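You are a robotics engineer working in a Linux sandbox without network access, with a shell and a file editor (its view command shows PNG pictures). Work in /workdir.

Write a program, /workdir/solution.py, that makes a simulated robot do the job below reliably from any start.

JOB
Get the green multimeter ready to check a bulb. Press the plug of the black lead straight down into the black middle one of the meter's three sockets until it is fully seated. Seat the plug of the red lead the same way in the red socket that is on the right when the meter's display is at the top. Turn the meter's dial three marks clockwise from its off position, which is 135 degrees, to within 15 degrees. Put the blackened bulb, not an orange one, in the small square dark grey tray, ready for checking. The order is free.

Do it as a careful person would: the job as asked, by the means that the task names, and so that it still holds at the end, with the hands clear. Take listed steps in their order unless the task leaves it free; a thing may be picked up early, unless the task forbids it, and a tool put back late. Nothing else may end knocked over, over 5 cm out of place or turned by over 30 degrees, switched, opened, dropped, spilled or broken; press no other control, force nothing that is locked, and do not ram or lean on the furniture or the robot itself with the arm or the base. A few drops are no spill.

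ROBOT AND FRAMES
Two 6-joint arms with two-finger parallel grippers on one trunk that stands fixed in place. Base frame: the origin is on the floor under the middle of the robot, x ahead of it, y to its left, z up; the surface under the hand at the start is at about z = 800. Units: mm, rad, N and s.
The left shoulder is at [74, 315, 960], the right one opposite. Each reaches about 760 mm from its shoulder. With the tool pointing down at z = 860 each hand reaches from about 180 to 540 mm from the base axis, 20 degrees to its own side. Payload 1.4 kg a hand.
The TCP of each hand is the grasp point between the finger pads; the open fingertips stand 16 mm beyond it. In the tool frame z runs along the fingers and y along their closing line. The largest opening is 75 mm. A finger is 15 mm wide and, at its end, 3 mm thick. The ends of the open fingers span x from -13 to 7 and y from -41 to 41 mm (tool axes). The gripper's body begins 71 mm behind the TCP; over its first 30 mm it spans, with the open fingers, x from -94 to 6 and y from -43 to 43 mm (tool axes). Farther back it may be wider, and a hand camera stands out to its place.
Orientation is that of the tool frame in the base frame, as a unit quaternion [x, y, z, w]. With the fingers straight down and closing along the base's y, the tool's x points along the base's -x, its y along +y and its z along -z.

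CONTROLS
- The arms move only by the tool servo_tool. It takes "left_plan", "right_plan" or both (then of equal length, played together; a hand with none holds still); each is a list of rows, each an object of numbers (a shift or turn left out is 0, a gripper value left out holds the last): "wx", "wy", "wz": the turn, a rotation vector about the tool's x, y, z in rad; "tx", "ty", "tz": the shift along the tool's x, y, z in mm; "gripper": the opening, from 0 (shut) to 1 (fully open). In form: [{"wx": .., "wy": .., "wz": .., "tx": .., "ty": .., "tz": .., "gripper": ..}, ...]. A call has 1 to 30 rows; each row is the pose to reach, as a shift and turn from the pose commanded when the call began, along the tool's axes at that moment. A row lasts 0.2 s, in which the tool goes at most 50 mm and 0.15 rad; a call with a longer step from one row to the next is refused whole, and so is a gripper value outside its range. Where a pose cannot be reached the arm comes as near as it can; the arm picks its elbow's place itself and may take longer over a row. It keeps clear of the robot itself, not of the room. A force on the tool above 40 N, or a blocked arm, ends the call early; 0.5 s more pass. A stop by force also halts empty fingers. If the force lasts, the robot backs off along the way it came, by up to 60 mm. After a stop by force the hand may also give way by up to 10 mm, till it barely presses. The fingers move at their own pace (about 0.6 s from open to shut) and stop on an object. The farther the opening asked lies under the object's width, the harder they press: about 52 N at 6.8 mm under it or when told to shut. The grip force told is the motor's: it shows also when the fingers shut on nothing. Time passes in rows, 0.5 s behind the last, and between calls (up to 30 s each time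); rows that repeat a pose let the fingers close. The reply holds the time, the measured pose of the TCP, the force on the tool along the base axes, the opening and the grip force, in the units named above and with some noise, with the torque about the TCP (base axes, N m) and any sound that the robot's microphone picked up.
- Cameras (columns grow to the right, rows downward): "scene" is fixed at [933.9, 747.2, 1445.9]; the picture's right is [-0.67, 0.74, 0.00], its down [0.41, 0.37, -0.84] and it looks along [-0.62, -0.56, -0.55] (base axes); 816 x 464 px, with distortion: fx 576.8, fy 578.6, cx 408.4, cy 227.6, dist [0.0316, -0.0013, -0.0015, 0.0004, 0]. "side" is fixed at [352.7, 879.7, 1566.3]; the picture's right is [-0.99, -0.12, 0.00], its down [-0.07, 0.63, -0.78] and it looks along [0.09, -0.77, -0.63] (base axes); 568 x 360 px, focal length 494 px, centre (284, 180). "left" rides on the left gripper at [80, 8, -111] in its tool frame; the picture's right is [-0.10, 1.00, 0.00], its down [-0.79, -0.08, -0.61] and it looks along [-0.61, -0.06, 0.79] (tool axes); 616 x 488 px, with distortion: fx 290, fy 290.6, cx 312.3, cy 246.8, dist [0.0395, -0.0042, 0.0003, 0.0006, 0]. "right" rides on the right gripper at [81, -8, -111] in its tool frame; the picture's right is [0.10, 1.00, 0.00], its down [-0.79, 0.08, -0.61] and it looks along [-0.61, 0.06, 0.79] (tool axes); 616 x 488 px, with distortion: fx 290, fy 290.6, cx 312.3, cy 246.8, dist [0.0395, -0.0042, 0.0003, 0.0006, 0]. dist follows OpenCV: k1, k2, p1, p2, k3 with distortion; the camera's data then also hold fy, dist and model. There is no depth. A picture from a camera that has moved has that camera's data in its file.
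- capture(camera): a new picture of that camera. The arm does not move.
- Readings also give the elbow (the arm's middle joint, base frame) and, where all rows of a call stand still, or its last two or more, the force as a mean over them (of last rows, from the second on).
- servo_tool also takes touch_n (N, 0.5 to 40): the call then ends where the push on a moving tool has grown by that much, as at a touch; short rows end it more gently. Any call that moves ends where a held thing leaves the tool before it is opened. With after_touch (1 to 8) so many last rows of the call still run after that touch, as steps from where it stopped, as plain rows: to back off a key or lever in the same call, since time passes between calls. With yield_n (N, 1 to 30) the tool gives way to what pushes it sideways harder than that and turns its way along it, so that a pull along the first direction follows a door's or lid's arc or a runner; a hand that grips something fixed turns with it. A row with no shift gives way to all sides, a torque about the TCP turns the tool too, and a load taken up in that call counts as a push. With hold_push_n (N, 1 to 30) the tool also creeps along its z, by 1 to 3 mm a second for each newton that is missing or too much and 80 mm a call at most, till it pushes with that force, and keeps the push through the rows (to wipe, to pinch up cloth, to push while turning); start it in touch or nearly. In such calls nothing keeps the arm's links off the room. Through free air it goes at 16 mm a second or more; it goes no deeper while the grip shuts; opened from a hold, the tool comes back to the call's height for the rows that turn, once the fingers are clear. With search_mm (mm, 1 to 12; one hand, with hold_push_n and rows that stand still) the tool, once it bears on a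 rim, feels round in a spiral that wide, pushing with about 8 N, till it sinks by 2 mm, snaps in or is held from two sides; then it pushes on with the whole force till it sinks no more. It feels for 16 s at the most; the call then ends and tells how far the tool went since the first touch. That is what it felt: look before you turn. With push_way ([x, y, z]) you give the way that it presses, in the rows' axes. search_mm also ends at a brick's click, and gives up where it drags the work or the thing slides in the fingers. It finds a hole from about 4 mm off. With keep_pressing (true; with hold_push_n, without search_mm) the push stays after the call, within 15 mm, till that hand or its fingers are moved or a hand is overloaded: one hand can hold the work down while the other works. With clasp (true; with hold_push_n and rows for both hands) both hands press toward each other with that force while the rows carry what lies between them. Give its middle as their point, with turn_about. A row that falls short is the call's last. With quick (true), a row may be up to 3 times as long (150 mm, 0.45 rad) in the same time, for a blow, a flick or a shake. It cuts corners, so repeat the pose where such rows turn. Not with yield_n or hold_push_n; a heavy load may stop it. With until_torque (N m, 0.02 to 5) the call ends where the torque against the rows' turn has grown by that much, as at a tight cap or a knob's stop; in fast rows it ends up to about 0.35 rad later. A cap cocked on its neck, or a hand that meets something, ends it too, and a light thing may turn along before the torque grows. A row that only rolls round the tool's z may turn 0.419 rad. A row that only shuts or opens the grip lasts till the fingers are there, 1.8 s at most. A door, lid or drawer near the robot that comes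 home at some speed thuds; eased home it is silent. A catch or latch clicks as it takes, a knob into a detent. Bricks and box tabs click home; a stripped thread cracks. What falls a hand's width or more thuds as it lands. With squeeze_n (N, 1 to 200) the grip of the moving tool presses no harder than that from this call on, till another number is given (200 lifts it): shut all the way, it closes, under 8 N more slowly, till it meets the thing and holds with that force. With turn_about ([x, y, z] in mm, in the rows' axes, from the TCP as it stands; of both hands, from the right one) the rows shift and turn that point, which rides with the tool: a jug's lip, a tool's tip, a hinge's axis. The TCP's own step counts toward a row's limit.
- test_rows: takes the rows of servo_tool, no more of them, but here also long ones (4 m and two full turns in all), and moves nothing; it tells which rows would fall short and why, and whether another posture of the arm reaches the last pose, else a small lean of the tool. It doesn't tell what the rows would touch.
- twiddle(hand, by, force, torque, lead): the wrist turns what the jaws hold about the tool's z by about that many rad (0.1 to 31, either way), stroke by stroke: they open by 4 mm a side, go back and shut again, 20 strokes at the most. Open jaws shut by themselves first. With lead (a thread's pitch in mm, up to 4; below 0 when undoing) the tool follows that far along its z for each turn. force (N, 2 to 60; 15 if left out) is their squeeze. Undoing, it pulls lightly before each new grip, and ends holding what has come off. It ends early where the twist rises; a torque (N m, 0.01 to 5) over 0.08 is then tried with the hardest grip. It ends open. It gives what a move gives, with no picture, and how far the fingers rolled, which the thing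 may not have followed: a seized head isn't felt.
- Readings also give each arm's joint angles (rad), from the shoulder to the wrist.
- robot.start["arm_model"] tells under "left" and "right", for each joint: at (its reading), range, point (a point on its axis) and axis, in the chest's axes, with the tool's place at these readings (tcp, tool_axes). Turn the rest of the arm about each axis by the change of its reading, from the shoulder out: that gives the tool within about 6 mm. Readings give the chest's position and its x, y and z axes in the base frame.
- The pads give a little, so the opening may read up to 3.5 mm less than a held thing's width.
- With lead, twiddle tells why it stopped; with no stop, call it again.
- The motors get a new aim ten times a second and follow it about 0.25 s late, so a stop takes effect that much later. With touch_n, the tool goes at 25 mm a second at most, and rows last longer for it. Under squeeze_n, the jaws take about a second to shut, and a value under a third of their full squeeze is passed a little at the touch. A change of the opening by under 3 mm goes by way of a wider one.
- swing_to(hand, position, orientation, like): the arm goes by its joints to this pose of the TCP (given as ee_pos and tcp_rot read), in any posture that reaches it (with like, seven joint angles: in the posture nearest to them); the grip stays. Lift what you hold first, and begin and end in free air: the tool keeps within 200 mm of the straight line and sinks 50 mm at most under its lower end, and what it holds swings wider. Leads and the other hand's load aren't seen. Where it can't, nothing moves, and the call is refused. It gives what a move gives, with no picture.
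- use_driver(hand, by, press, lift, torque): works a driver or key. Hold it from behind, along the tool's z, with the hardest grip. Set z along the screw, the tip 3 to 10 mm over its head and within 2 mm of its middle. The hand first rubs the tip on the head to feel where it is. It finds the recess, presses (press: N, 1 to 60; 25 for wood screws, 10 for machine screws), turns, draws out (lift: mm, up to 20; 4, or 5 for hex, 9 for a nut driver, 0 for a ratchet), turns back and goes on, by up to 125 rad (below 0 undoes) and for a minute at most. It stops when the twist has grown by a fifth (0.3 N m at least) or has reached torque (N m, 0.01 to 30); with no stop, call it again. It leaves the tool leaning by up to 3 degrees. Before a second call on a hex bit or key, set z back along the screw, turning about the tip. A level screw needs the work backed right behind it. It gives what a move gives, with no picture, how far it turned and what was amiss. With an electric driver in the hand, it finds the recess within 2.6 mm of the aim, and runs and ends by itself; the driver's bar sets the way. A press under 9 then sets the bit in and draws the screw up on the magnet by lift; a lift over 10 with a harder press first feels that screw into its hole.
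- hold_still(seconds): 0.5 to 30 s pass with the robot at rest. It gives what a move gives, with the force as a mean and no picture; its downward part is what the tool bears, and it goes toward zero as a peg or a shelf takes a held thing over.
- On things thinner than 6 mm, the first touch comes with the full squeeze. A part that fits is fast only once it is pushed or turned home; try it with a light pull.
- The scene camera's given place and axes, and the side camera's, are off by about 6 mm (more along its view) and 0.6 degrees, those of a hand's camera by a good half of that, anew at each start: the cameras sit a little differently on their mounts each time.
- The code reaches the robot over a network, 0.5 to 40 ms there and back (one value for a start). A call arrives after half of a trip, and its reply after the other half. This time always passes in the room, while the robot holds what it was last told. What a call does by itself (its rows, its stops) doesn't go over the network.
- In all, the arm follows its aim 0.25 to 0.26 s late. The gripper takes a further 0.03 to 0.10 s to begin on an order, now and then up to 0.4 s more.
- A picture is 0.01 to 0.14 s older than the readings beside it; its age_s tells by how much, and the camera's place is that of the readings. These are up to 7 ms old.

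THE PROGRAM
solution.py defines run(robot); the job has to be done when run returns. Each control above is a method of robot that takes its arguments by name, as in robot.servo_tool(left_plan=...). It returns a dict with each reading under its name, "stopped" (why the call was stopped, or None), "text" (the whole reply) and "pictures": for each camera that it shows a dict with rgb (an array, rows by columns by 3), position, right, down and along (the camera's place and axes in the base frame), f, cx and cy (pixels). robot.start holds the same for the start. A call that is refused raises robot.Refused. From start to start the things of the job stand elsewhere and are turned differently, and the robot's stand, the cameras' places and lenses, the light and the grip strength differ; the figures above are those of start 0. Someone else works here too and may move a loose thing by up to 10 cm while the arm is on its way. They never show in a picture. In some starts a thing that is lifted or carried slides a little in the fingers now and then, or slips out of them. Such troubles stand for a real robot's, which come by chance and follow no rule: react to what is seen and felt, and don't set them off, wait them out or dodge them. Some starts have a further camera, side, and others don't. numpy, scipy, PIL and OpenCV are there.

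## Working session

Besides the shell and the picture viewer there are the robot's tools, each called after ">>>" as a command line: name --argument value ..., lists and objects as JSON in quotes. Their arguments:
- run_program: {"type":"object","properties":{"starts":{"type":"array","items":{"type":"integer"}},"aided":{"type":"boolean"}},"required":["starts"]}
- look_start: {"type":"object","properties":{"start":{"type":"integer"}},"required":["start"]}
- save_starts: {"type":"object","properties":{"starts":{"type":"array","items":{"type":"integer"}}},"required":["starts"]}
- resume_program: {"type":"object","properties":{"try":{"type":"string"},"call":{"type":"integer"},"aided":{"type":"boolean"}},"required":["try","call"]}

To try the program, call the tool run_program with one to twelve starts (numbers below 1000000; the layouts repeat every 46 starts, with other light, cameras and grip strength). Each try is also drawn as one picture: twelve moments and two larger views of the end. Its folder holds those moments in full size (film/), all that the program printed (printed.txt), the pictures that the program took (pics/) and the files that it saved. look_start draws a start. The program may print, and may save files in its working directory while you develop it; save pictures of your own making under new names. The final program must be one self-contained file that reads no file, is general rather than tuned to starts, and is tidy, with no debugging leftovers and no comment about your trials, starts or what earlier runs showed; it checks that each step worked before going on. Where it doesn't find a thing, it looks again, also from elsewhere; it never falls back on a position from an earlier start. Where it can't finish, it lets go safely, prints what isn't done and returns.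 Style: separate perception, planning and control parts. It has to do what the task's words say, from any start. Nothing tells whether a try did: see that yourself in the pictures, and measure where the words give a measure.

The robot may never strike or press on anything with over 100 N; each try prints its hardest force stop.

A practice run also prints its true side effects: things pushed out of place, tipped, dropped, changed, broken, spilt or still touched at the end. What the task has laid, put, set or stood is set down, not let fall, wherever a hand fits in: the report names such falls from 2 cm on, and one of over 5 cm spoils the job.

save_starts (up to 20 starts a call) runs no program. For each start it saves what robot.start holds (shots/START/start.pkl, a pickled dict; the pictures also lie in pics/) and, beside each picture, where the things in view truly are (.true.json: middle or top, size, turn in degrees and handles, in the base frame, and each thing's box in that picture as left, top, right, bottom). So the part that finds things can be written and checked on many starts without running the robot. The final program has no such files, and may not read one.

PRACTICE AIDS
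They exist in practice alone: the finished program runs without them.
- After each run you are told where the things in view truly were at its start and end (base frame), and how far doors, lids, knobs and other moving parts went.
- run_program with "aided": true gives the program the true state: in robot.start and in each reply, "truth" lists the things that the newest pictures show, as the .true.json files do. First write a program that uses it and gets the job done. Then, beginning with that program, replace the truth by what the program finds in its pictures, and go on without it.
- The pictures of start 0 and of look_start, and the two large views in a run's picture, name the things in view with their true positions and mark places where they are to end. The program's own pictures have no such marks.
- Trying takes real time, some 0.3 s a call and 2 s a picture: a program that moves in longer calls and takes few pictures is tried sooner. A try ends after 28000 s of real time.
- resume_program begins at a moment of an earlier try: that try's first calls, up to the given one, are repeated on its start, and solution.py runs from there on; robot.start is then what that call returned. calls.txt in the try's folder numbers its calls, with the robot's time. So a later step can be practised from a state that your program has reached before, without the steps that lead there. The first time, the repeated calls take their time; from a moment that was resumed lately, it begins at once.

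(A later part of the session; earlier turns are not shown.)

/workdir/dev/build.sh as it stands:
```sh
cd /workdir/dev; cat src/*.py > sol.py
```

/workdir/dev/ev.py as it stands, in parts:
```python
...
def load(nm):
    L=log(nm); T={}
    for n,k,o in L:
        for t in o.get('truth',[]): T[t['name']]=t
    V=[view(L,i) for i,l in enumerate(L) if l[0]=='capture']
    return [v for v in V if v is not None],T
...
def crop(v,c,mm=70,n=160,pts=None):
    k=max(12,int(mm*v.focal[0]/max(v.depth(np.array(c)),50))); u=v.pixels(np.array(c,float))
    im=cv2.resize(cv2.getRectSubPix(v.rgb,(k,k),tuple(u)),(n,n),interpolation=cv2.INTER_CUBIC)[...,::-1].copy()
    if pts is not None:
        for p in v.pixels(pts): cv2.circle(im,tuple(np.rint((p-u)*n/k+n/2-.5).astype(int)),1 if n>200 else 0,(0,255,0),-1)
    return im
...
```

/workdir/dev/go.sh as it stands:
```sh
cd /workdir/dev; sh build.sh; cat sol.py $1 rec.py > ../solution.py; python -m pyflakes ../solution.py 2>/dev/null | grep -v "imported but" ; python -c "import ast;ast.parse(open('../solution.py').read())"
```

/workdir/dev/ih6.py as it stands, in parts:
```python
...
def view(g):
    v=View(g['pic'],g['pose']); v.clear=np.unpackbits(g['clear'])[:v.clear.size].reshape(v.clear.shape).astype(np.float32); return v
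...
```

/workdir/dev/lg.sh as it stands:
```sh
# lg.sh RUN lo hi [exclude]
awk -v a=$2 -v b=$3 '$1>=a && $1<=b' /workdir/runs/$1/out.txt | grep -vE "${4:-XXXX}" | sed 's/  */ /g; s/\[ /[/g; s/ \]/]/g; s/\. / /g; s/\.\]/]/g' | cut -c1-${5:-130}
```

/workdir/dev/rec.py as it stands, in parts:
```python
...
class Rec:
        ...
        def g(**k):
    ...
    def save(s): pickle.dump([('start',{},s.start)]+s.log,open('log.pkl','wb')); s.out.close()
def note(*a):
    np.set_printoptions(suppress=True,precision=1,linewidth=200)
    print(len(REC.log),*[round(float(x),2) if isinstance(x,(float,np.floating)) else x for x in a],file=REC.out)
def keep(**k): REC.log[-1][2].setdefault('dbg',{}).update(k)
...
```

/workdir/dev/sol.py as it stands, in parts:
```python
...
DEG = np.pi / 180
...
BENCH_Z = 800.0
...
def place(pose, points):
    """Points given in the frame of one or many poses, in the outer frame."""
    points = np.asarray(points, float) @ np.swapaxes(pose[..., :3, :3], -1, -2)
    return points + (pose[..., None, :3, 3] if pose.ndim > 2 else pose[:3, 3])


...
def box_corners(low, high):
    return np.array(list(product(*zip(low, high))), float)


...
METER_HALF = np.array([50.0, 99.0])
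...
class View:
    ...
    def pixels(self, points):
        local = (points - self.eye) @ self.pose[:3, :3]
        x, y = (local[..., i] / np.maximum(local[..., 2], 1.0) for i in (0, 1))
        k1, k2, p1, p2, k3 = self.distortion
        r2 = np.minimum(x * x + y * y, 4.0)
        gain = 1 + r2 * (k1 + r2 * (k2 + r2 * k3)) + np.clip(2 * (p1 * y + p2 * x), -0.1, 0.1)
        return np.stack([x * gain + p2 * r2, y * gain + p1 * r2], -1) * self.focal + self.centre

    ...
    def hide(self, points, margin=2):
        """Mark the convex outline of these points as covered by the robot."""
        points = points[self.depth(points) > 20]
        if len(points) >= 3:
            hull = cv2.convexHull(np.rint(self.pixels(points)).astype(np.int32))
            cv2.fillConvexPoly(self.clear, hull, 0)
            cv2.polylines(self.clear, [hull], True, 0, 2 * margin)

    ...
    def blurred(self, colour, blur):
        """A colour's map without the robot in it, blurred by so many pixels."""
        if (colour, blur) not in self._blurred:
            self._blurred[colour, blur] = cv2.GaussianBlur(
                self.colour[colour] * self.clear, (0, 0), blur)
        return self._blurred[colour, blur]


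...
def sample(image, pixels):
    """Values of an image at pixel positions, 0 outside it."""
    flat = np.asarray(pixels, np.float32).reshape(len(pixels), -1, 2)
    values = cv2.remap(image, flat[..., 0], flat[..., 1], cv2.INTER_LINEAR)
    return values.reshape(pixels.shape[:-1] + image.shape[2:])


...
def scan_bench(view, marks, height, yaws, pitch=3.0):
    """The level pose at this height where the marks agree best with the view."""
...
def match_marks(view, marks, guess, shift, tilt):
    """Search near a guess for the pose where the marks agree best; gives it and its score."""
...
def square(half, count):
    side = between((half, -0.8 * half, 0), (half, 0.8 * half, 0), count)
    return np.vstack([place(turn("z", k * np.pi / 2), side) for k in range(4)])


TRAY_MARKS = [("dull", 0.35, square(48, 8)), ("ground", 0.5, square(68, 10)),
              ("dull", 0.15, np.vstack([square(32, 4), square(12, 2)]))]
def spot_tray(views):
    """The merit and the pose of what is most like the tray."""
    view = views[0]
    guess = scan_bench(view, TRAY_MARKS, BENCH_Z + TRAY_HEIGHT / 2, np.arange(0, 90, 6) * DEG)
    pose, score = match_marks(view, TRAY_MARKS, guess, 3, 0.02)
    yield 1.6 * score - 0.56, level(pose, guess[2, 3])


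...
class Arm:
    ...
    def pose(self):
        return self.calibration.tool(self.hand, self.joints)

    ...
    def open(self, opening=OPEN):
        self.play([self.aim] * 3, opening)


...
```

```bash
cd /workdir/dev; sh lg.sh 030_start1320 0 75 "settled\|TRUE" 200
```

```text
4 TRUE black lead plug [490.0, 376.0, 816.0] 134.0 1
4 TRUE green multimeter [565.0, 33.0, 819.0] 86.0 0
4 TRUE red lead plug [527.0, 282.0, 816.0] 5.0 2
4 TRUE blackened bulb [530.0, -101.0, 811.0] -90.0 81
4 TRUE small tray [364.0, -168.0, 810.0] 97.0 0
4 TRUE indicator bulb [657.0, 382.0, 811.0] -50.0 81
4 TRUE black bench probe [628.0, 266.0, 805.0] 174.0 4
4 STEP tray_bulb
5 spot meter [575.5 40.3 834 0.3 -1.3 85.9] 0.72
7 mount right 0.96 [76.5 -9.1 -110.5]
8 meter fit 169 0.89 [5.8 13 11.3 0.7 -5.8 -3]
9 spot_tray 1 0.9 [378 -163 810 0 0 12]
11 meter fit none
11 spot_tray 1 0.72 [366 -169 810 0 0 6]
12 spot_tray 1 0.72 [597 31 810 0 0 -1]
14 meter fit 155 0.88 [0.8 -0.8 -0.1 -0.1 0 -0]
14 spot_tray 1 0.76 [617 43 810 0 0 84]
16 meter fit 144 0.92 [-3.4 2.6 -0.3 0.4 -0 -0.2]
16 spot_tray 1 0.61 [775 -71 810 0 0 23]
18 meter fit 29 1.0 [0.6 -3.6 -3.7 -1.3 -0.4 0.4]
18 spot_tray 1 0.7 [770 -81 810 0 0 23]
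20 meter fit 45 1.0 [1.1 3.8 -2.2 0.9 -0.2 0]
20 spot_tray 1 0.84 [364 -171 810 0 0 12]
22 meter fit 33 1.0 [-1.4 -0.7 -1.9 0.2 -0 -0.1]
22 spot_tray 1 0.51 [772 -257 810 0 0 66]
24 meter fit 133 0.96 [4.8 4.4 2.4 0.5 -0.4 0.1]
24 spot_tray 1 0.57 [501 45 810 0 0 85]
25 TRUE red bench probe [628.0, 154.0, 805.0] -174.0 5
26 meter fit 188 0.98 [0.8 0.3 1 0.2 -0.2 -0.1]
26 spot_tray 1 0.64 [625 27 810 0 0 84]
28 meter fit 189 0.92 [-3.2 -3.3 -0.2 -0.1 0.1 -0.4]
28 spot_tray 1 0.73 [613 38 810 0 0 83]
29 spot_bulb 1 0.44 [700 -393 812 -9 5 131] 0.35 [633 -100 812 -5 3 44]
30 spot_bulb 1 0.82 [532 -113 812 -7 6 87] 0.46 [673 26 812 10 2 -105]
32 meter fit 151 0.92 [-0.3 0.8 -1.2 0.3 0.2 0.2]
32 spot_bulb 1 0.92 [524 -117 812 -6 3 87] 0.41 [605 -122 820 19 23 -73]
32 SETBACK no way to take the bulb to the tray
34 STEP tray_bulb
36 meter fit 143 0.84 [4.3 1.5 1.7 -0.2 -0.5 0.1]
36 spot_tray 1 0.77 [619 42 810 0 0 84]
37 spot_tray 1 0.81 [377 -162 810 0 0 11]
39 meter fit none
39 spot_tray 1 0.69 [364 -170 810 0 0 6]
40 spot_tray 1 0.72 [597 32 810 0 0 -1]
42 meter fit 157 0.93 [-5.1 0.6 -4.6 0.4 0.6 -0]
42 spot_tray 1 0.57 [777 -71 810 0 0 23]
44 meter fit 28 1.0 [1.8 -5 -1.3 -1.5 -0.5 0.4]
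44 spot_tray 1 0.72 [768 -82 810 0 0 23]
47 meter fit 51 1.0 [1 5.6 -3.7 1.2 -0.2 0.1]
47 spot_tray 1 0.83 [364 -170 810 0 0 12]
49 meter fit 30 1.0 [0 -0.9 -1.5 0.2 -0.3 0]
49 spot_tray 1 0.5 [772 -258 810 0 0 66]
51 meter fit 132 0.96 [3.7 4.4 2.9 0.6 -0.2 0.1]
51 spot_tray 1 0.56 [500 45 810 0 0 84]
53 meter fit 185 0.98 [1.2 -0.1 1.3 0.1 -0.3 -0.2]
53 spot_tray 1 0.62 [536 44 810 0 0 -0]
55 meter fit 190 0.93 [-3.4 -2.6 -0.7 0.1 0.1 -0.3]
55 spot_tray 1 0.73 [611 37 810 0 0 84]
57 meter fit 154 0.93 [-0.8 0.7 -1.2 0.1 0.1 0.2]
57 spot_bulb 1 0.89 [523 -117 812 -5 4 87] 0.39 [542 19 853 -13 13 85]
57 SETBACK no way to take the bulb to the tray
59 STEP tray_bulb
61 meter fit 137 0.86 [4.5 1.5 1 -0.3 -0.4 0]
61 spot_tray 1 0.72 [615 40 810 0 0 85]
62 spot_tray 1 0.83 [377 -162 810 0 0 12]
64 meter fit none
64 spot_tray 1 0.69 [365 -170 810 0 0 6]
65 spot_tray 1 0.72 [597 31 810 0 0 -1]
67 meter fit 156 0.94 [-5.2 1 -2.9 0.5 0.5 -0]
67 spot_tray 1 0.59 [776 -71 810 0 0 23]
69 meter fit 29 1.0 [2.1 -4.8 -0.9 -1.4 -0.6 0.5]
69 spot_tray 1 0.73 [769 -79 810 0 0 24]
72 meter fit 48 1.0 [1 6.1 -4.7 1.1 -0.1 0.1]
72 spot_tray 1 0.83 [364 -170 810 0 0 13]
74 meter fit 30 1.0 [-0.8 -2 -1.3 0.1 -0.2 -0.2]
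74 spot_tray 1 0.5 [772 -258 810 0 0 66]
```

```bash
cd /workdir/dev; sed -n 1,58p src/c_things.py; sed -n 125,150p src/c_things.py; sh lg.sh 030_start1320 75 100 "settled\|TRUE\|meter fit" 200;  sh lg.sh 030_start1320 225 300 "settled\|TRUE\|meter fit" 200; tail -22 ../runs/030_start1298/calls.txt | tr '\n' ';'; ls -la --time-style=full-iso ../runs/030_start1298/pics | tail -3;  python show.py 030_start1320 9,11,14,20,32,39 3
```

```text
# --- Flat things: the meter and the tray -------------------------------------------------

def mark_score(view, marks, poses, blur):
    """For each pose, the weighted share of a thing's marks that show their colour."""
    total = 0
    for colour, weight, points in marks:
        total = total + weight * sample(view.blurred(colour, blur),
                                        view.pixels(place(poses, points))).mean(1)
    return total


def scan_bench(view, marks, height, yaws, pitch=3.0):
    """The level pose at this height where the marks agree best with the view."""
    low, high = WORK_AREA + [[-110], [110]]
    x, y = np.meshgrid(np.arange(low[0], high[0], pitch), np.arange(low[1], high[1], pitch))
    inside = in_work_area(np.dstack([x, y]))
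    pixels = view.pixels(np.dstack([x, y, np.full_like(x, height)]))
    plans = [cv2.GaussianBlur(sample(view.blurred(colour, 0.5), pixels), (0, 0), 1.0)
             for colour, _, _ in marks]
    half, best = int(115 / pitch), (-np.inf, None)
    for yaw in yaws:
        total = inside - 1.0
        for plan, (_, weight, points) in zip(plans, marks):
            cells = np.rint(place(turn("z", yaw), points) / pitch).astype(int) + half
            stamp = np.zeros((2 * half + 1,) * 2, np.float32)
            np.add.at(stamp, (cells[:, 1], cells[:, 0]), weight / len(points))
            total = total + cv2.filter2D(plan, -1, stamp, borderType=cv2.BORDER_CONSTANT)
        at = np.unravel_index(total.argmax(), total.shape)
        if total[at] > best[0]:
            best = total[at], frame((x[at], y[at], height)) @ turn("z", yaw)
    return best[1]


def match_marks(view, marks, guess, shift, tilt):
    """Search near a guess for the pose where the marks agree best; gives it and its score."""
    scale = np.repeat([shift, tilt], 3)
    widest = shift * view.focal[0] / max(view.depth(guess[:3, 3]), 150)

    def score(trials, stage):
        blur = round(max(0.5, 0.4 * widest * 0.62**stage), 1)
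        return (mark_score(view, marks, guess @ screw(trials * scale), blur)
                - 0.003 * (trials**2).sum(1))

    best, value = maximise(score, np.random.default_rng(0).normal(size=(1200, 6)) * 0.8, 8, 400)
    return guess @ screw(best * scale), value


METER_MARKS = [
    ("red", 0.25, np.array([b + [x, y, 0] for b in BUTTONS for x in (-4, 4) for y in (-3, 3)])),
    ("red", 0.20, np.vstack([SOCKETS[name] + 4 * ring(6) for name in ("spare", "red")])),
    ("blue", 0.10, DIAL + 23 * ring(16)),
    ("green", 0.25, np.vstack([between((s * 47, 80, 0), (s * 38, -85, 0), 12) for s in (-1, 1)]
                              + [between((28, y, 0), (-28, y, 0), 5) for y in (-96, 96)])),
    ("grey", 0.20, np.vstack([between((s * 39, 80, 0), (s * 30, -68, 0), 10) for s in (-1, 1)]
                             + [between((25, y, 0), (-25, y, 0), 4) for y in (-89, 16, 38, 87)]))]

def square(half, count):
    side = between((half, -0.8 * half, 0), (half, 0.8 * half, 0), count)
    return np.vstack([place(turn("z", k * np.pi / 2), side) for k in range(4)])


TRAY_MARKS = [("dull", 0.35, square(48, 8)), ("ground", 0.5, square(68, 10)),
              ("dull", 0.15, np.vstack([square(32, 4), square(12, 2)]))]


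def spot_tray(views):
    """The merit and the pose of what is most like the tray."""
    view = views[0]
    guess = scan_bench(view, TRAY_MARKS, BENCH_Z + TRAY_HEIGHT / 2, np.arange(0, 90, 6) * DEG)
    pose, score = match_marks(view, TRAY_MARKS, guess, 3, 0.02)
    yield 1.6 * score - 0.56, level(pose, guess[2, 3])


def tray_shows(view, tray):
    """Whether as much of the tray as is in sight lies where it is expected."""
    pose, score = match_marks(view, TRAY_MARKS, tray, 2, 0.01)
    return score >= 0.8 * sum(weight * sample(view.clear, view.pixels(place(pose, points))).mean()
                              for _, weight, points in TRAY_MARKS)


# --- Small things: the plugs and the bulb ------------------------------------------------

76 meter fit 130 0.94 [4.2 4.6 2.3 0.7 -0.5 -0]
76 spot_tray 1 0.57 [501 44 810 0 0 85]
78 meter fit 187 0.98 [1 -0.8 1.7 -0.1 -0 -0.1]
78 spot_tray 1 0.62 [535 44 810 0 0 -0]
80 meter fit 188 0.92 [-3.5 -2.5 -1.1 0.1 0.1 -0.3]
80 spot_tray 1 0.73 [611 36 810 0 0 84]
80 STEP set_dial
83 mount left 0.92 [79.2 5.8 -111.9]
84 meter fit 156 0.89 [-0.7 -9.1 4.4 -1.3 2.7 -1.5]
84 dial -2
86 meter fit 158 0.9 [2.7 -1.8 2.1 -0.1 0.1 0.1]
86 dial -3
86 stroke left 60 6 lean 35
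88 meter fit 155 0.9 [-1.7 1.7 -1.1 0.1 -0.1 -0.2]
90 settled [-1 -0.2 2]
91 meter fit 158 0.89 [1.4 -0.1 -0.5 -0 0 -0]
93 settled [-0.3 -1 0.6]
94 grip left 39.5 29.5
95 TRUE green multimeter [535.0, 61.0, 819.0] 87.0 0
100 spot meter [543.4 67.2 833.2 0.1 -1.1 87.6] 0.7
225 settled [0.6 0.4 -0.5]
226 grip left 7.7 39.1
227 TRUE black lead plug [651.0, 37.0, 846.0] 88.0 1
227 TRUE green multimeter [565.0, 37.0, 822.0] 90.0 1
227 TRUE red lead plug [651.0, 60.0, 845.0] 99.0 1
232 spot meter [571.7 47 834.3 0.5 -2.2 89.3] 0.68
234 meter fit 157 0.93 [-15 15.3 0.4 -0.1 -0.5 -3.1]
234 dial 137
234 STEP set_dial
236 meter fit 134 0.92 [0.2 -0.2 -1.5 0.1 -0.2 -0]
236 dial 137
236 STEP return_meter
236 STEP tray_bulb
240 meter fit 135 0.84 [8.8 6.3 -0.7 0.1 -0.1 2.5]
242 meter fit none
242 spot_tray 1 0.77 [769 -71 810 0 0 24]
243 spot_tray 1 0.89 [378 -162 810 0 0 12]
245 meter fit none
245 spot_tray 1 0.65 [378 -166 810 0 0 13]
246 spot_tray 1 0.7 [593 39 810 0 0 -0]
248 meter fit 129 0.84 [0.7 -0.4 1.1 0 0 -0.1]
248 spot_tray 1 0.69 [607 49 810 0 0 84]
250 meter fit 134 0.93 [-7.4 -1.4 -3.7 0.1 0.8 -0.1]
250 spot_tray 1 0.61 [770 -63 810 0 0 23]
252 meter fit 56 0.98 [-0.4 0.5 -4.1 0.7 -0.1 0.4]
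252 spot_tray 1 0.9 [364 -163 810 0 0 6]
254 meter fit none
254 spot_tray 1 0.51 [766 -258 810 0 0 37]
256 meter fit 143 0.95 [4.7 2.8 1.7 0.2 -0.6 0.5]
256 spot_tray 1 0.63 [497 54 810 0 0 0]
258 meter fit 181 0.98 [2.5 0.3 0.8 0 -0.6 -0.2]
258 spot_tray 1 0.72 [616 47 810 0 0 2]
260 meter fit 169 0.92 [-3.7 -2.8 -0.6 -0 0.1 -0.4]
260 spot_tray 1 0.65 [603 56 810 0 0 86]
136 271.7 s servo_tool;137 274.7 s servo_tool;138 277.6 s servo_tool;139 277.6 s capture;140 280.1 s servo_tool;141 282.5 s servo_tool;142 284.8 s servo_tool;143 287.1 s servo_tool;144 289.5 s servo_tool;145 291.2 s servo_tool;146 295.1 s servo_tool;147 295.1 s capture;148 296.8 s servo_tool;149 298.3 s servo_tool;150 301.5 s servo_tool;151 304.4 s servo_tool;152 304.4 s capture;153 307.0 s servo_tool;154 309.3 s servo_tool;155 311.6 s servo_tool;156 314.0 s servo_tool;157 321.7 s servo_tool;-rw-r--r-- 1 agent agent 359082 1970-01-01 00:00:00.000000000 +0000 177_left.png
-rw-r--r-- 1 agent agent    274 1970-01-01 00:00:00.000000000 +0000 182_left.json
-rw-r--r-- 1 agent agent 352300 1970-01-01 00:00:00.000000000 +0000 182_left.png
```

View /workdir/dev/a.png

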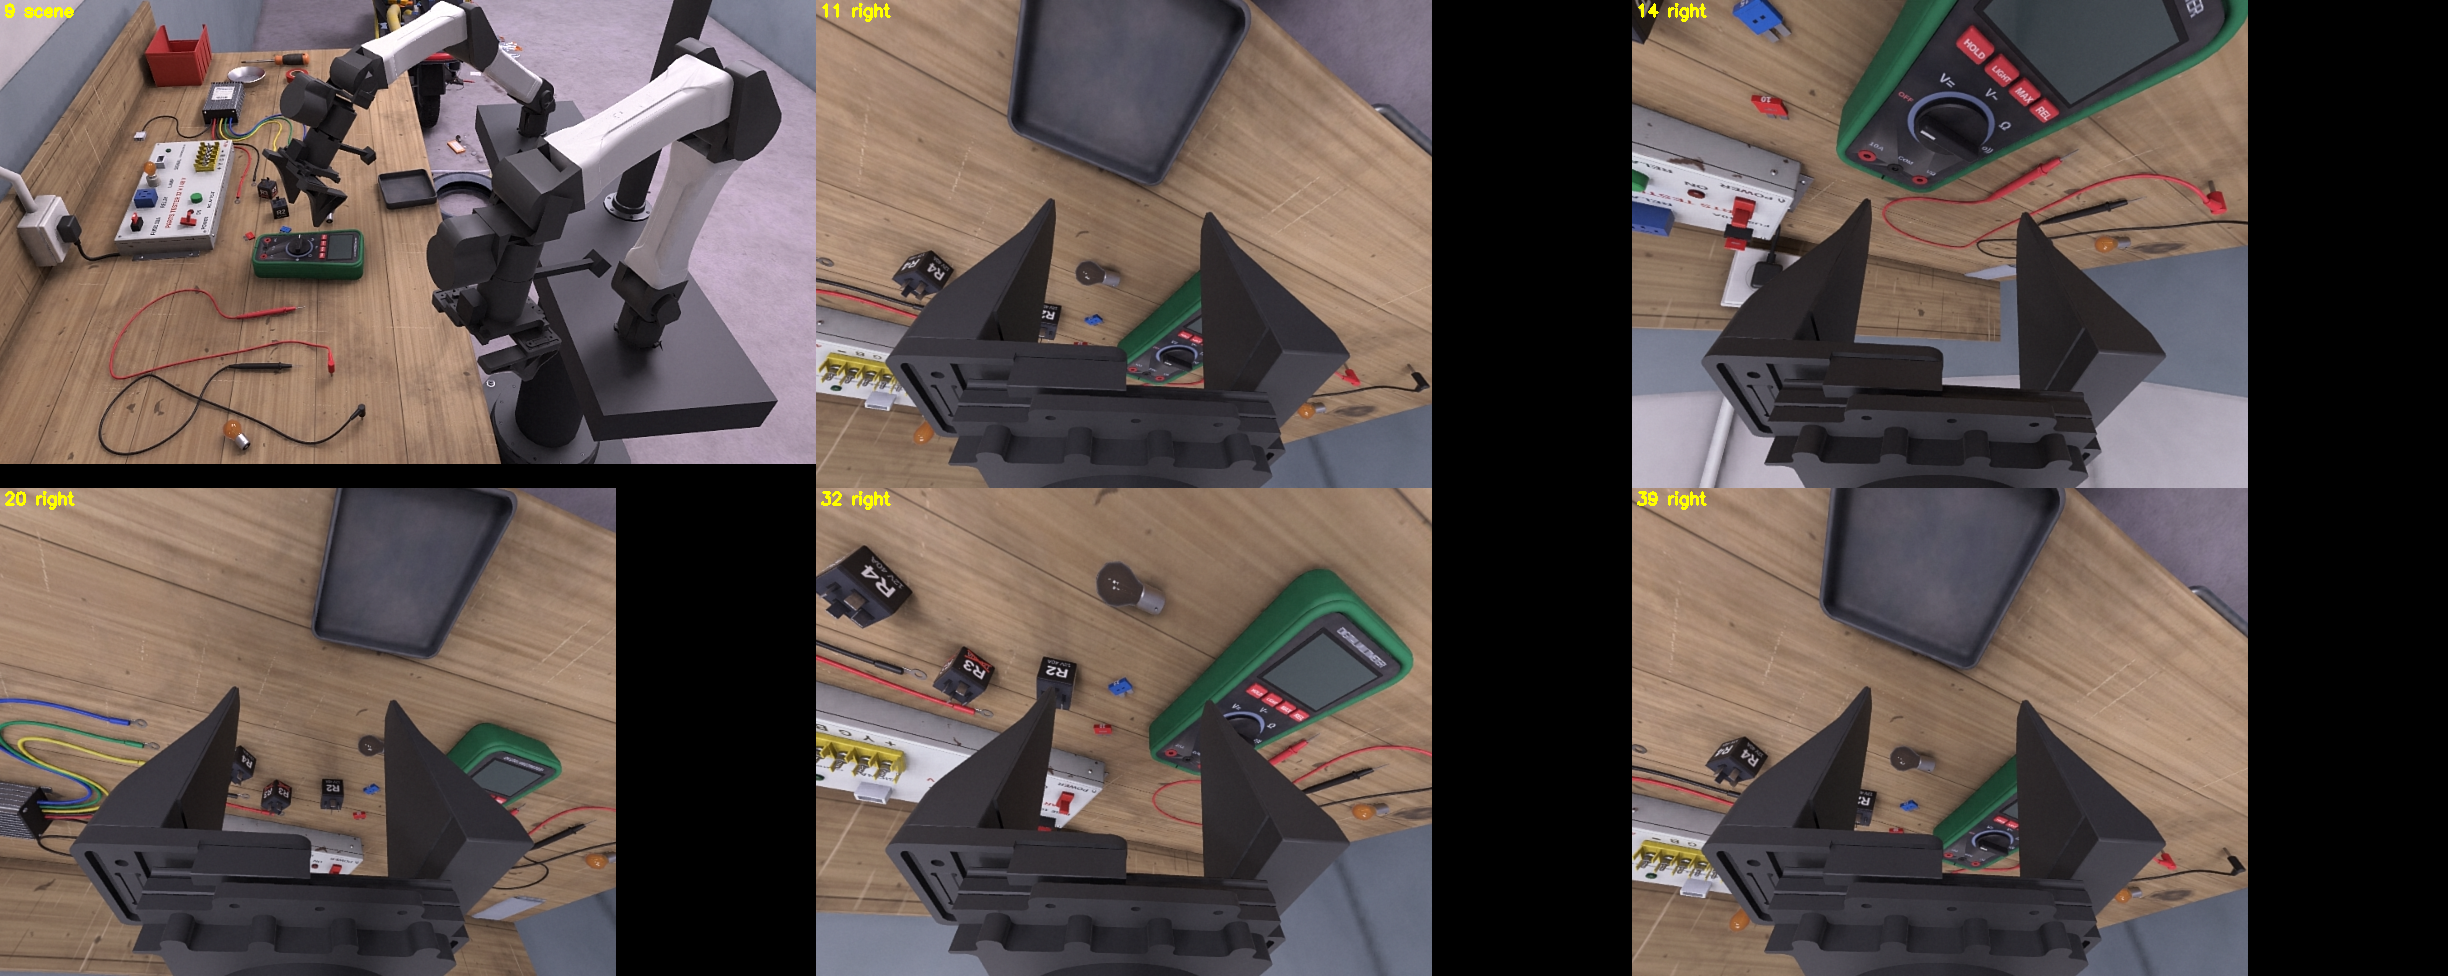

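```bash
cd /workdir/dev; sed -n 1,125p src/b_view.py; grep -n "TRAY_\w* *=\|^REACH\|WORK_AREA *=" src/a_geometry.py
```

```text
# ======================================================================================
# Perception
# ======================================================================================

WOOD = np.array([150.0, 120.0, 92.0])  # pictures are balanced so that the bench has this colour


class View:
    """One picture with its lens, the camera's pose and maps of the colours in it."""

    def __init__(self, picture, pose=None):
        self.rgb = np.asarray(picture["rgb"])
        self.focal = np.array([picture["f"], picture.get("fy", picture["f"])], float)
        self.centre = np.array([picture["cx"], picture["cy"]], float) - 0.5
        self.distortion = np.asarray(picture.get("dist", np.zeros(5)), float)
        if pose is None:
            axes = np.c_[picture["right"], picture["down"], picture["along"]]
            pose = frame(picture["position"], Rotation.from_matrix(axes).as_matrix())
        self.pose = pose
        self.clear = np.ones(self.rgb.shape[:2], np.float32)  # 0 where the robot is in the way
        self._blurred = {}

    @property
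    def eye(self):
        return self.pose[:3, 3]

    def depth(self, points):
        return (points - self.eye) @ self.pose[:3, 2]

    def pixels(self, points):
        local = (points - self.eye) @ self.pose[:3, :3]
        x, y = (local[..., i] / np.maximum(local[..., 2], 1.0) for i in (0, 1))
        k1, k2, p1, p2, k3 = self.distortion
        r2 = np.minimum(x * x + y * y, 4.0)
        gain = 1 + r2 * (k1 + r2 * (k2 + r2 * k3)) + np.clip(2 * (p1 * y + p2 * x), -0.1, 0.1)
        return np.stack([x * gain + p2 * r2, y * gain + p1 * r2], -1) * self.focal + self.centre

    def rays(self, pixels):
        seen = ideal = (np.asarray(pixels, float) - self.centre) / self.focal
        for _ in range(4):
            r2 = (ideal**2).sum(-1, keepdims=True)
            ideal = seen / (1 + r2 * (self.distortion[0] + r2 * self.distortion[1]))
        return np.concatenate([ideal, np.ones_like(r2)], -1) @ self.pose[:3, :3].T

    def on_level(self, pixels, height):
        """Where the rays of these pixels meet a level plane."""
        rays = self.rays(pixels)
        return self.eye + rays * (height - self.eye[2]) / np.minimum(rays[..., 2:], -1e-3)

    def hide(self, points, margin=2):
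        """Mark the convex outline of these points as covered by the robot."""
        points = points[self.depth(points) > 20]
        if len(points) >= 3:
            hull = cv2.convexHull(np.rint(self.pixels(points)).astype(np.int32))
            cv2.fillConvexPoly(self.clear, hull, 0)
            cv2.polylines(self.clear, [hull], True, 0, 2 * margin)

    @cached_property
    def balanced(self):
        """The picture, smoothed a little, with the bench's wood as the colour reference."""
        image = cv2.GaussianBlur(self.rgb.astype(np.float32), (0, 0), 0.7)
        grid = np.mgrid[:image.shape[1]:5, :image.shape[0]:5].reshape(2, -1).T
        grid = grid[in_work_area(self.on_level(grid, BENCH_Z), 100)]
        r, g, b = image[grid[:, 1], grid[:, 0]].T
        woody = (r > 1.12 * b) & (g > b) & (r > g) & (r < 1.7 * g) & (r > 60)
        wood = np.median(np.c_[r, g, b][woody], 0) if woody.sum() > 30 else WOOD
        return image * (WOOD / wood).astype(np.float32)

    @cached_property
    def shade(self):
        """Images whose value falls across an edge, going out of a region of that colour."""
        r, g, b = cv2.split(self.balanced)
        light = (r + g + b) / 3
        return {"red": (r - 1.25 * g) / 16, "green": (g - (r + b) / 2) / 7, "blue": b / 12,
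                "light": light / 6, "black": -light / 6}

    @cached_property
    def colour(self):
        """How surely each pixel has a colour, from 0 to 1."""
        r, g, b = cv2.split(self.balanced)
        green = ramp((g - r) / (g + r + 10), 0.08, 0.2)
        grey = ramp((b + 10) / (r + 10), 0.74, 0.88) * (1 - green)
        blueness = (b + 5) / (g + 5)
        dull = grey * ramp(g, 150, 125)
        sombre = ramp((r - g) / (r + g + 20), 0.3, 0.2) * (1 - green)
        return {
            "red": ramp((r - g) / (r + g + 20), 0.19, 0.31) * ramp(blueness, 0.65, 0.8),
            "black": ramp(r - 0.7 * b, 54, 32) * ramp(g, 125, 90) * sombre,
            "drab": np.maximum(ramp(r - 0.8 * b, 52, 40) * sombre, grey),
            "blue": ramp((b - r) / (b + r + 20), 0.06, 0.11) * ramp(b, 70, 110) * (1 - green),
            "orange": ramp((r - b) / (r + b + 20), 0.33, 0.42) * ramp(blueness, 0.75, 0.65),
            "gleam": ramp(cv2.morphologyEx(b, cv2.MORPH_TOPHAT, np.ones((9, 9))), 15, 45),
            "dull": dull, "ground": (1 - dull) * (1 - green), "green": green, "grey": grey}

    def blurred(self, colour, blur):
        """A colour's map without the robot in it, blurred by so many pixels."""
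        if (colour, blur) not in self._blurred:
            self._blurred[colour, blur] = cv2.GaussianBlur(
                self.colour[colour] * self.clear, (0, 0), blur)
        return self._blurred[colour, blur]


def in_work_area(points, margin=0.0):
    spot = points[..., :2]
    return ((spot > WORK_AREA[0] - margin) & (spot < WORK_AREA[1] + margin)).all(-1)


def sample(image, pixels):
    """Values of an image at pixel positions, 0 outside it."""
    flat = np.asarray(pixels, np.float32).reshape(len(pixels), -1, 2)
    values = cv2.remap(image, flat[..., 0], flat[..., 1], cv2.INTER_LINEAR)
    return values.reshape(pixels.shape[:-1] + image.shape[2:])


def maximise(score, trials, rounds=6, count=250):
    """Cross-entropy search, begun with these trials; score takes trials and the round."""
    random = np.random.default_rng(0)
    for stage in range(rounds):
        values = score(trials, stage)
        best = trials[np.argsort(-values)[:count // 10]]
        fresh = random.multivariate_normal(best[:8].mean(0), 1.2 * np.cov(best.T), count)
        trials = np.vstack([best[:3], fresh])
    return best[0], values.max()
32:WORK_AREA = np.array([[270.0, -430.0], [780.0, 520.0]])  # the part of the bench in reach
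114:REACH = 780.0
217:TRAY_HALF, TRAY_HEIGHT, TRAY_FLOOR = 55.0, 20.0, 3.0
```

```bash
cd /workdir/dev; sed -i "s/file=REC.out)/file=REC.out,flush=True)/" rec.py; sh go.sh none.py; ls ../runs/030_start1298/film; python -c "
from PIL import Image
im=Image.open('../runs/030_start1298/film.png'); print(im.size); w,h=im.size; im.crop((0,int(h*0.6),w,h)).save('a.png')"; free -g | head -2; nproc
```

```text
00_0s.png
01_14s.png
02_29s.png
03_53s.png
04_73s.png
05_96s.png
06_128s.png
07_148s.png
08_181s.png
09_220s.png
10_280s.png
11_322s.png
(1280, 1000)
               total        used        free      shared  buff/cache   available
Mem:               3           0           3           0           0           3
2
```

View /workdir/dev/a.png

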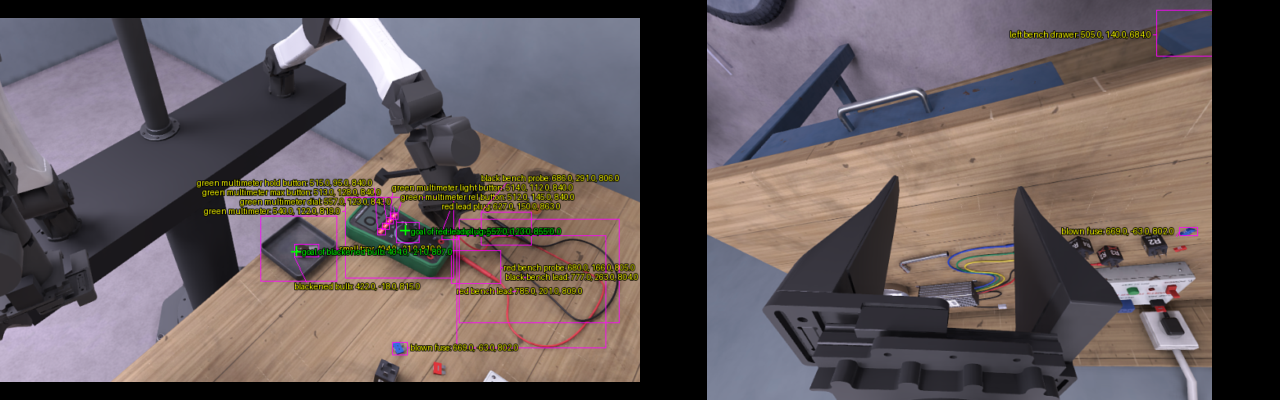

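>>> run_program --starts '[1298]' --aided true

```text
start 1298: the program ran to its end; ended at 589 s after 274 calls; force stops 0; side effects: none; picture: runs/031_start1298/film.png
truly, at the start (base frame, mm): black lead plug middle [525.0, 264.0, 816.0], turned 75.0 degrees; green multimeter middle [624.0, 43.0, 819.0], turned 89.0 degrees; red lead plug middle [508.0, 221.0, 816.0], turned 49.0 degrees; green multimeter dial middle [641.0, 43.0, 843.0], turned to 0.0 degrees (shut 0.0, open 180.0); blackened bulb middle [580.0, -101.0, 811.0], turned -90.0 degrees; small tray middle [404.0, -21.0, 810.0], turned 178.0 degrees; blue ring lug middle [641.0, -376.0, 803.0], turned -85.0 degrees; relay middle [660.0, -250.0, 820.0], turned -40.0 degrees; left bench drawer middle [505.0, 140.0, 684.0], slid to 0.0 (shut 0.0, open 320.0); green ring lug middle [675.0, -364.0, 803.0], turned -89.0 degrees; black bench probe middle [678.0, 266.0, 805.0], turned 174.0 degrees; green multimeter rel button middle [598.0, 69.0, 840.0], slid to -0.0 (shut 0.0, open 2.0); green multimeter max button middle [598.0, 52.0, 840.0], slid to -0.0 (shut 0.0, open 2.0); yellow ring lug middle [709.0, -352.0, 803.0], turned -93.0 degrees; right bench drawer middle [505.0, -540.0, 684.0], slid to 0.0 (shut 0.0, open 320.0); indicator bulb middle [707.0, 382.0, 811.0], turned -50.0 degrees
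truly, at the end (base frame, mm): black lead plug middle [697.0, 42.0, 841.0], turned 82.0 degrees; green multimeter middle [611.0, 46.0, 819.0], turned 88.0 degrees; red lead plug middle [698.0, 65.0, 841.0], turned 89.0 degrees; green multimeter dial middle [628.0, 45.0, 843.0], turned to 134.3 degrees (shut 0.0, open 180.0); blackened bulb middle [418.0, -16.0, 815.0], turned -162.0 degrees; small tray middle [404.0, -21.0, 810.0], turned 178.0 degrees; blue ring lug middle [641.0, -376.0, 803.0], turned -85.0 degrees; right bench drawer middle [505.0, -540.0, 684.0], slid to 0.0 (shut 0.0, open 320.0); green ring lug middle [675.0, -364.0, 803.0], turned -89.0 degrees; relay middle [660.0, -250.0, 820.0], turned -40.0 degrees; yellow ring lug middle [709.0, -352.0, 803.0], turned -93.0 degrees; left bench drawer middle [505.0, 140.0, 684.0], slid to 0.0 (shut 0.0, open 320.0); socket wrench middle [665.0, -584.0, 806.0], turned -81.0 degrees
truly, parts that move: green multimeter dial turns from 0 (shut) to 180 (open) degrees: 0 at the start, 0 to 136.9 on the way, 134.3 at the end; left bench drawer slides from 0 (shut) to 320 (open) mm: 0 at the start, 0 to 0 on the way, 0 at the end; green multimeter rel button slides from 0 (shut) to 2 (open) mm: -0 at the start, -0 to -0 on the way, -0 at the end; green multimeter max button slides from 0 (shut) to 2 (open) mm: -0 at the start, -0 to -0 on the way, -0 at the end; right bench drawer slides from 0 (shut) to 320 (open) mm: 0 at the start, 0 to 0 on the way, 0 at the end; green multimeter hold button slides from 0 (shut) to 2 (open) mm: -0 at the start, -0 to -0 on the way, -0 at the end; green multimeter light button slides from 0 (shut) to 2 (open) mm: -0 at the start, -0 to -0 on the way, -0 at the end; tester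 power switch turns from -16 (shut) to 16 (open) degrees: -16 at the start, -16 to -16 on the way, -16 at the end
```

```bash
cd /workdir/dev; sed -i "s/print(R.i,'peak',p,'now',rss())/V=[o for o in gc.get_objects() if isinstance(o,sol.View)]; print(R.i,'peak',p,'now',rss(),'views',[len(v._blurred) for v in V]); del V/" replay.py; python replay.py 031_start1298; sed -n 50,111p src/d_calibration.py
```

```text
base 168
1 peak 169 now 169 views []
6 peak 225 now 225 views [16]
8 peak 266 now 223 views [16]
14 peak 292 now 292 views [24]
21 peak 322 now 298 views [24, 18]
38 peak 370 now 298 views []
100 peak 418 now 418 views [25, 25, 2]
106 peak 471 now 472 views [25, 25, 25, 25, 24, 2]
108 peak 521 now 521 views [25, 25, 25, 25, 2]
end 274 274 467 [(100, 3), (108, 3), (117, 7), (185, 4), (190, 4), (196, 6)]
        self.spread[self.ARM[hand], self.ARM[hand]] += np.diag(self.ARM_WANDER**2)
        noise = noise + np.diag(np.square([0.1] * 3 + [0.001] * 3))
        state = self.state
        for _ in range(3):
            slopes = np.array([miss(state + step) - miss(state)
                               for step in np.eye(21) * 1e-5]).T / 1e-5
            surprise = slopes @ (state - self.state) - miss(state)
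            if surprise @ inv(slopes @ self.spread @ slopes.T + noise) @ surprise > 60:
                self.doubt_meter(15)
            gain = self.spread @ slopes.T @ inv(slopes @ self.spread @ slopes.T + noise)
            state = self.state + gain @ surprise
        self.state = state
        self.spread = self.spread - gain @ slopes @ self.spread
        self.spread = (self.spread + self.spread.T) / 2
        self.trusted[hand] = True


class Eyes:
    """Takes pictures, blanks the robot out of them and keeps the calibration up to date."""

    def __init__(self, robot, arms, calibration):
        self.robot, self.arms, self.calibration = robot, arms, calibration
        self.fixed = [name for name in ("scene", "side") if name in robot.start["pictures"]]
        self.mounts = {hand: camera_mount(hand) for hand in SIDE}
        self.seated = {}  # the poses on the meter of the plugs that are in their sockets

    def picture(self, camera):
        return self.robot.capture(camera=camera)["pictures"][camera]

    def blank_robot(self, view, camera):
        for hand, arm in self.arms.items():
            for part in hand_parts(hand, arm.opening):
                view.hide(place(arm.pose, part), 1 if hand == camera else 6)
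            chain = [pose[:3, 3] for pose in arm_chain(hand, arm.joints)[:4]]
            for link in zip(chain, chain[1:]) if hand != camera else ():
                view.hide(np.vstack([box_corners(end - 42, end + 42) for end in link]))
        return view

    def overviews(self):
        for camera in self.fixed:
            yield self.blank_robot(View(self.picture(camera)), camera)

    def learn_mount(self, hand):
        """Find how the camera sits on its open hand; gives whether the fingers showed well."""
        self.mounts[hand], share = fit_mount(hand, self.picture(hand))
        return share > 0.75

    def look(self, hand, learn=True):
        """A view from a hand, and the meter's pose relative to that hand if it shows."""
        arm, calibration = self.arms[hand], self.calibration
        view = self.blank_robot(View(self.picture(hand), arm.pose @ self.mounts[hand]), hand)
        for plug in self.seated.values():
            view.hide(place(calibration.meter() @ plug, box_corners((-5, -5, 14), (5, 5, 32))))
        leeway = (5, 0.03) if calibration.trusted[hand] else (14, 0.08)
        fit = fit_meter(view, calibration.meter(), *leeway)
        if fit is None:
            return view, None
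        meter_in_tool = inv(arm.pose) @ fit.pose
        if learn:
            calibration.observe(hand, arm.joints, meter_in_tool, fit.spread)
            view.pose = arm.pose @ self.mounts[hand]
        return view, meter_in_tool
```

```bash
cd /workdir/dev; cat > tr1.py <<'E'
from ih6 import view
from sol import *
import glob,pickle
from multiprocessing import Pool
def one(d):
    try: txt=open(d+'/out.txt').read().split('\n'); log=pickle.load(open(d+'/log.pkl','rb'))
    except: return []
    T=[t['centre'] for n,k,o in log for t in o.get('truth',[]) if t['name']=='small tray']
    if not T: return []
    R=[]
    for i in [int(l.split()[0]) for l in txt if ' spot_tray' in l][:30]:
        cam,pic=list(log[i][2]['pictures'].items())[0]; g=dict(pic=pic,**log[i][2]['dbg']); v=view(g)
        old=list(spot_tray([v]))[0]
        v=view(g); v.hide(place(g['meter'],box_corners((*-METER_HALF,-38),(*METER_HALF,0))))
        guess=scan_bench(v,TRAY_MARKS,BENCH_Z+10,np.arange(0,90,6)*DEG); pose,score=match_marks(v,TRAY_MARKS,guess,3,0.02)
        S=lambda c,p:sample(v.blurred(c,0.5),v.pixels(place(pose,p)))
        both=(S('dull',square(48,8))*S('ground',square(68,8))*S('dull',square(30,8))).mean()
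        vis=sample(v.clear,v.pixels(place(pose,square(68,8)))).mean()
        R.append((d[8:],i,cam,old[0],norm(old[1][:2,3]-T[0][:2]),1.6*score-.56,norm(pose[:2,3]-T[0][:2]),both,vis,pose[2,3]-810,np.arccos(pose[2,2])/DEG))
    return R
if __name__=='__main__':
    R=sum(Pool().map(one,sorted(glob.glob('../runs/0[23]*_start*')+glob.glob('../runs/01[89]*_start*'))),[]); pickle.dump(R,open('tr1.pkl','wb'))
E
time python tr1.py; python - <<'E'
import pickle,numpy as np
R=pickle.load(open('/workdir/dev/tr1.pkl','rb')); np.set_printoptions(precision=2,suppress=True)
for cam in('right','scene','side'):
    A=np.array([r[3:] for r in R if r[2]==cam])
    if not len(A): continue
    for n,(m,e) in dict(old=(0,1),new=(2,3),both=(4,3)).items():
        t=A[:,e]<30; print(cam,n,t.sum(),np.percentile(A[t,m],[0,2,10,50]),'false',(~t).sum(),np.sort(A[~t,m])[-6:])
for r in sorted([r for r in R if r[6]>30],key=lambda r:-r[5])[:6]+sorted([r for r in R if r[6]<30],key=lambda r:r[5])[:14]: print(*r[:3],np.array(r[3:]))
E
```

```text
right old 216 [0.54 0.73 0.82 0.91] false 126 [0.77 0.78 0.78 0.78 0.81 0.81]
right new 217 [0.53 0.72 0.82 0.91] false 125 [0.63 0.65 0.7  0.71 0.72 0.73]
right both 217 [0.52 0.66 0.73 0.84] false 125 [0.42 0.46 0.48 0.48 0.52 0.53]
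scene old 54 [0.6  0.69 0.8  1.03] false 29 [0.71 0.73 0.77 0.78 0.79 0.8 ]
scene new 58 [0.55 0.6  0.69 1.  ] false 25 [0.65 0.69 0.69 0.69 0.69 0.71]
scene both 58 [0.49 0.54 0.67 0.96] false 25 [0.54 0.55 0.55 0.56 0.58 0.59]
side old 32 [0.67 0.69 0.77 1.01] false 7 [0.68 0.69 0.72 0.72 0.72 0.75]
side new 36 [0.57 0.57 0.66 0.95] false 3 [0.45 0.66 0.74]
side both 36 [0.6  0.61 0.65 0.9 ] false 3 [0.27 0.48 0.61]
021_start616 158 side [  0.75 140.76   0.74 293.67   0.61   1.     0.09   0.51]
030_start1320 69 right [  0.73 414.95   0.73 414.95   0.53   1.    -1.4    2.48]
030_start1320 44 right [  0.72 413.24   0.72 413.24   0.48   1.     0.71   1.64]
030_start1256 337 right [  0.71 370.66   0.71 370.66   0.48   1.    -1.68   0.72]
021_start616 34 scene [  0.71 156.27   0.71 156.27   0.58   1.     0.74   0.51]
030_start1320 18 right [  0.7  415.53   0.7  415.53   0.46   1.    -0.05   1.57]
021_start616 36 right [ 0.54 14.51  0.53 14.58  0.59  0.66  0.12  1.07]
029_start1164 1118 scene [  0.66 173.03   0.55  16.41   0.57   0.75  -0.86   0.71]
030_start1320 12 side [  0.72 306.73   0.57   7.44   0.61   0.75  -1.43   0.43]
030_start1320 40 side [  0.72 306.76   0.57   7.95   0.61   0.78  -1.52   0.6 ]
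030_start1320 65 side [  0.72 306.73   0.58   9.15   0.6    0.78  -1.07   1.08]
030_start1252 9 scene [ 0.6   9.63  0.6   9.63  0.54  0.71 -0.78  0.27]
029_start1160 45 scene [  0.77 269.78   0.61   8.62   0.57   0.68  -1.54   0.57]
028_start1114 37 scene [  0.69 256.6    0.65   3.19   0.67   0.81   0.26   0.81]
022_start654 271 side [  0.69 260.43   0.65   8.88   0.63   0.76  -1.07   1.75]
018_start31 9 scene [  0.78 287.04   0.67   2.1    0.64   0.7   -0.4    0.36]
030_start1252 277 side [ 0.67  2.59  0.67  2.59  0.68  0.72 -0.62  0.45]
029_start1158 9 scene [ 0.69 12.27  0.69 12.27  0.49  0.75 -0.2   0.19]
031_start1298 35 scene [  0.79 268.1    0.69   8.94   0.66   0.88   0.48   0.13]
030_start1320 64 right [ 0.69  1.9   0.69  1.9   0.65  0.66 -2.63  0.49]
real	2m19.656s
user	4m24.195s
sys	0m3.784s
```

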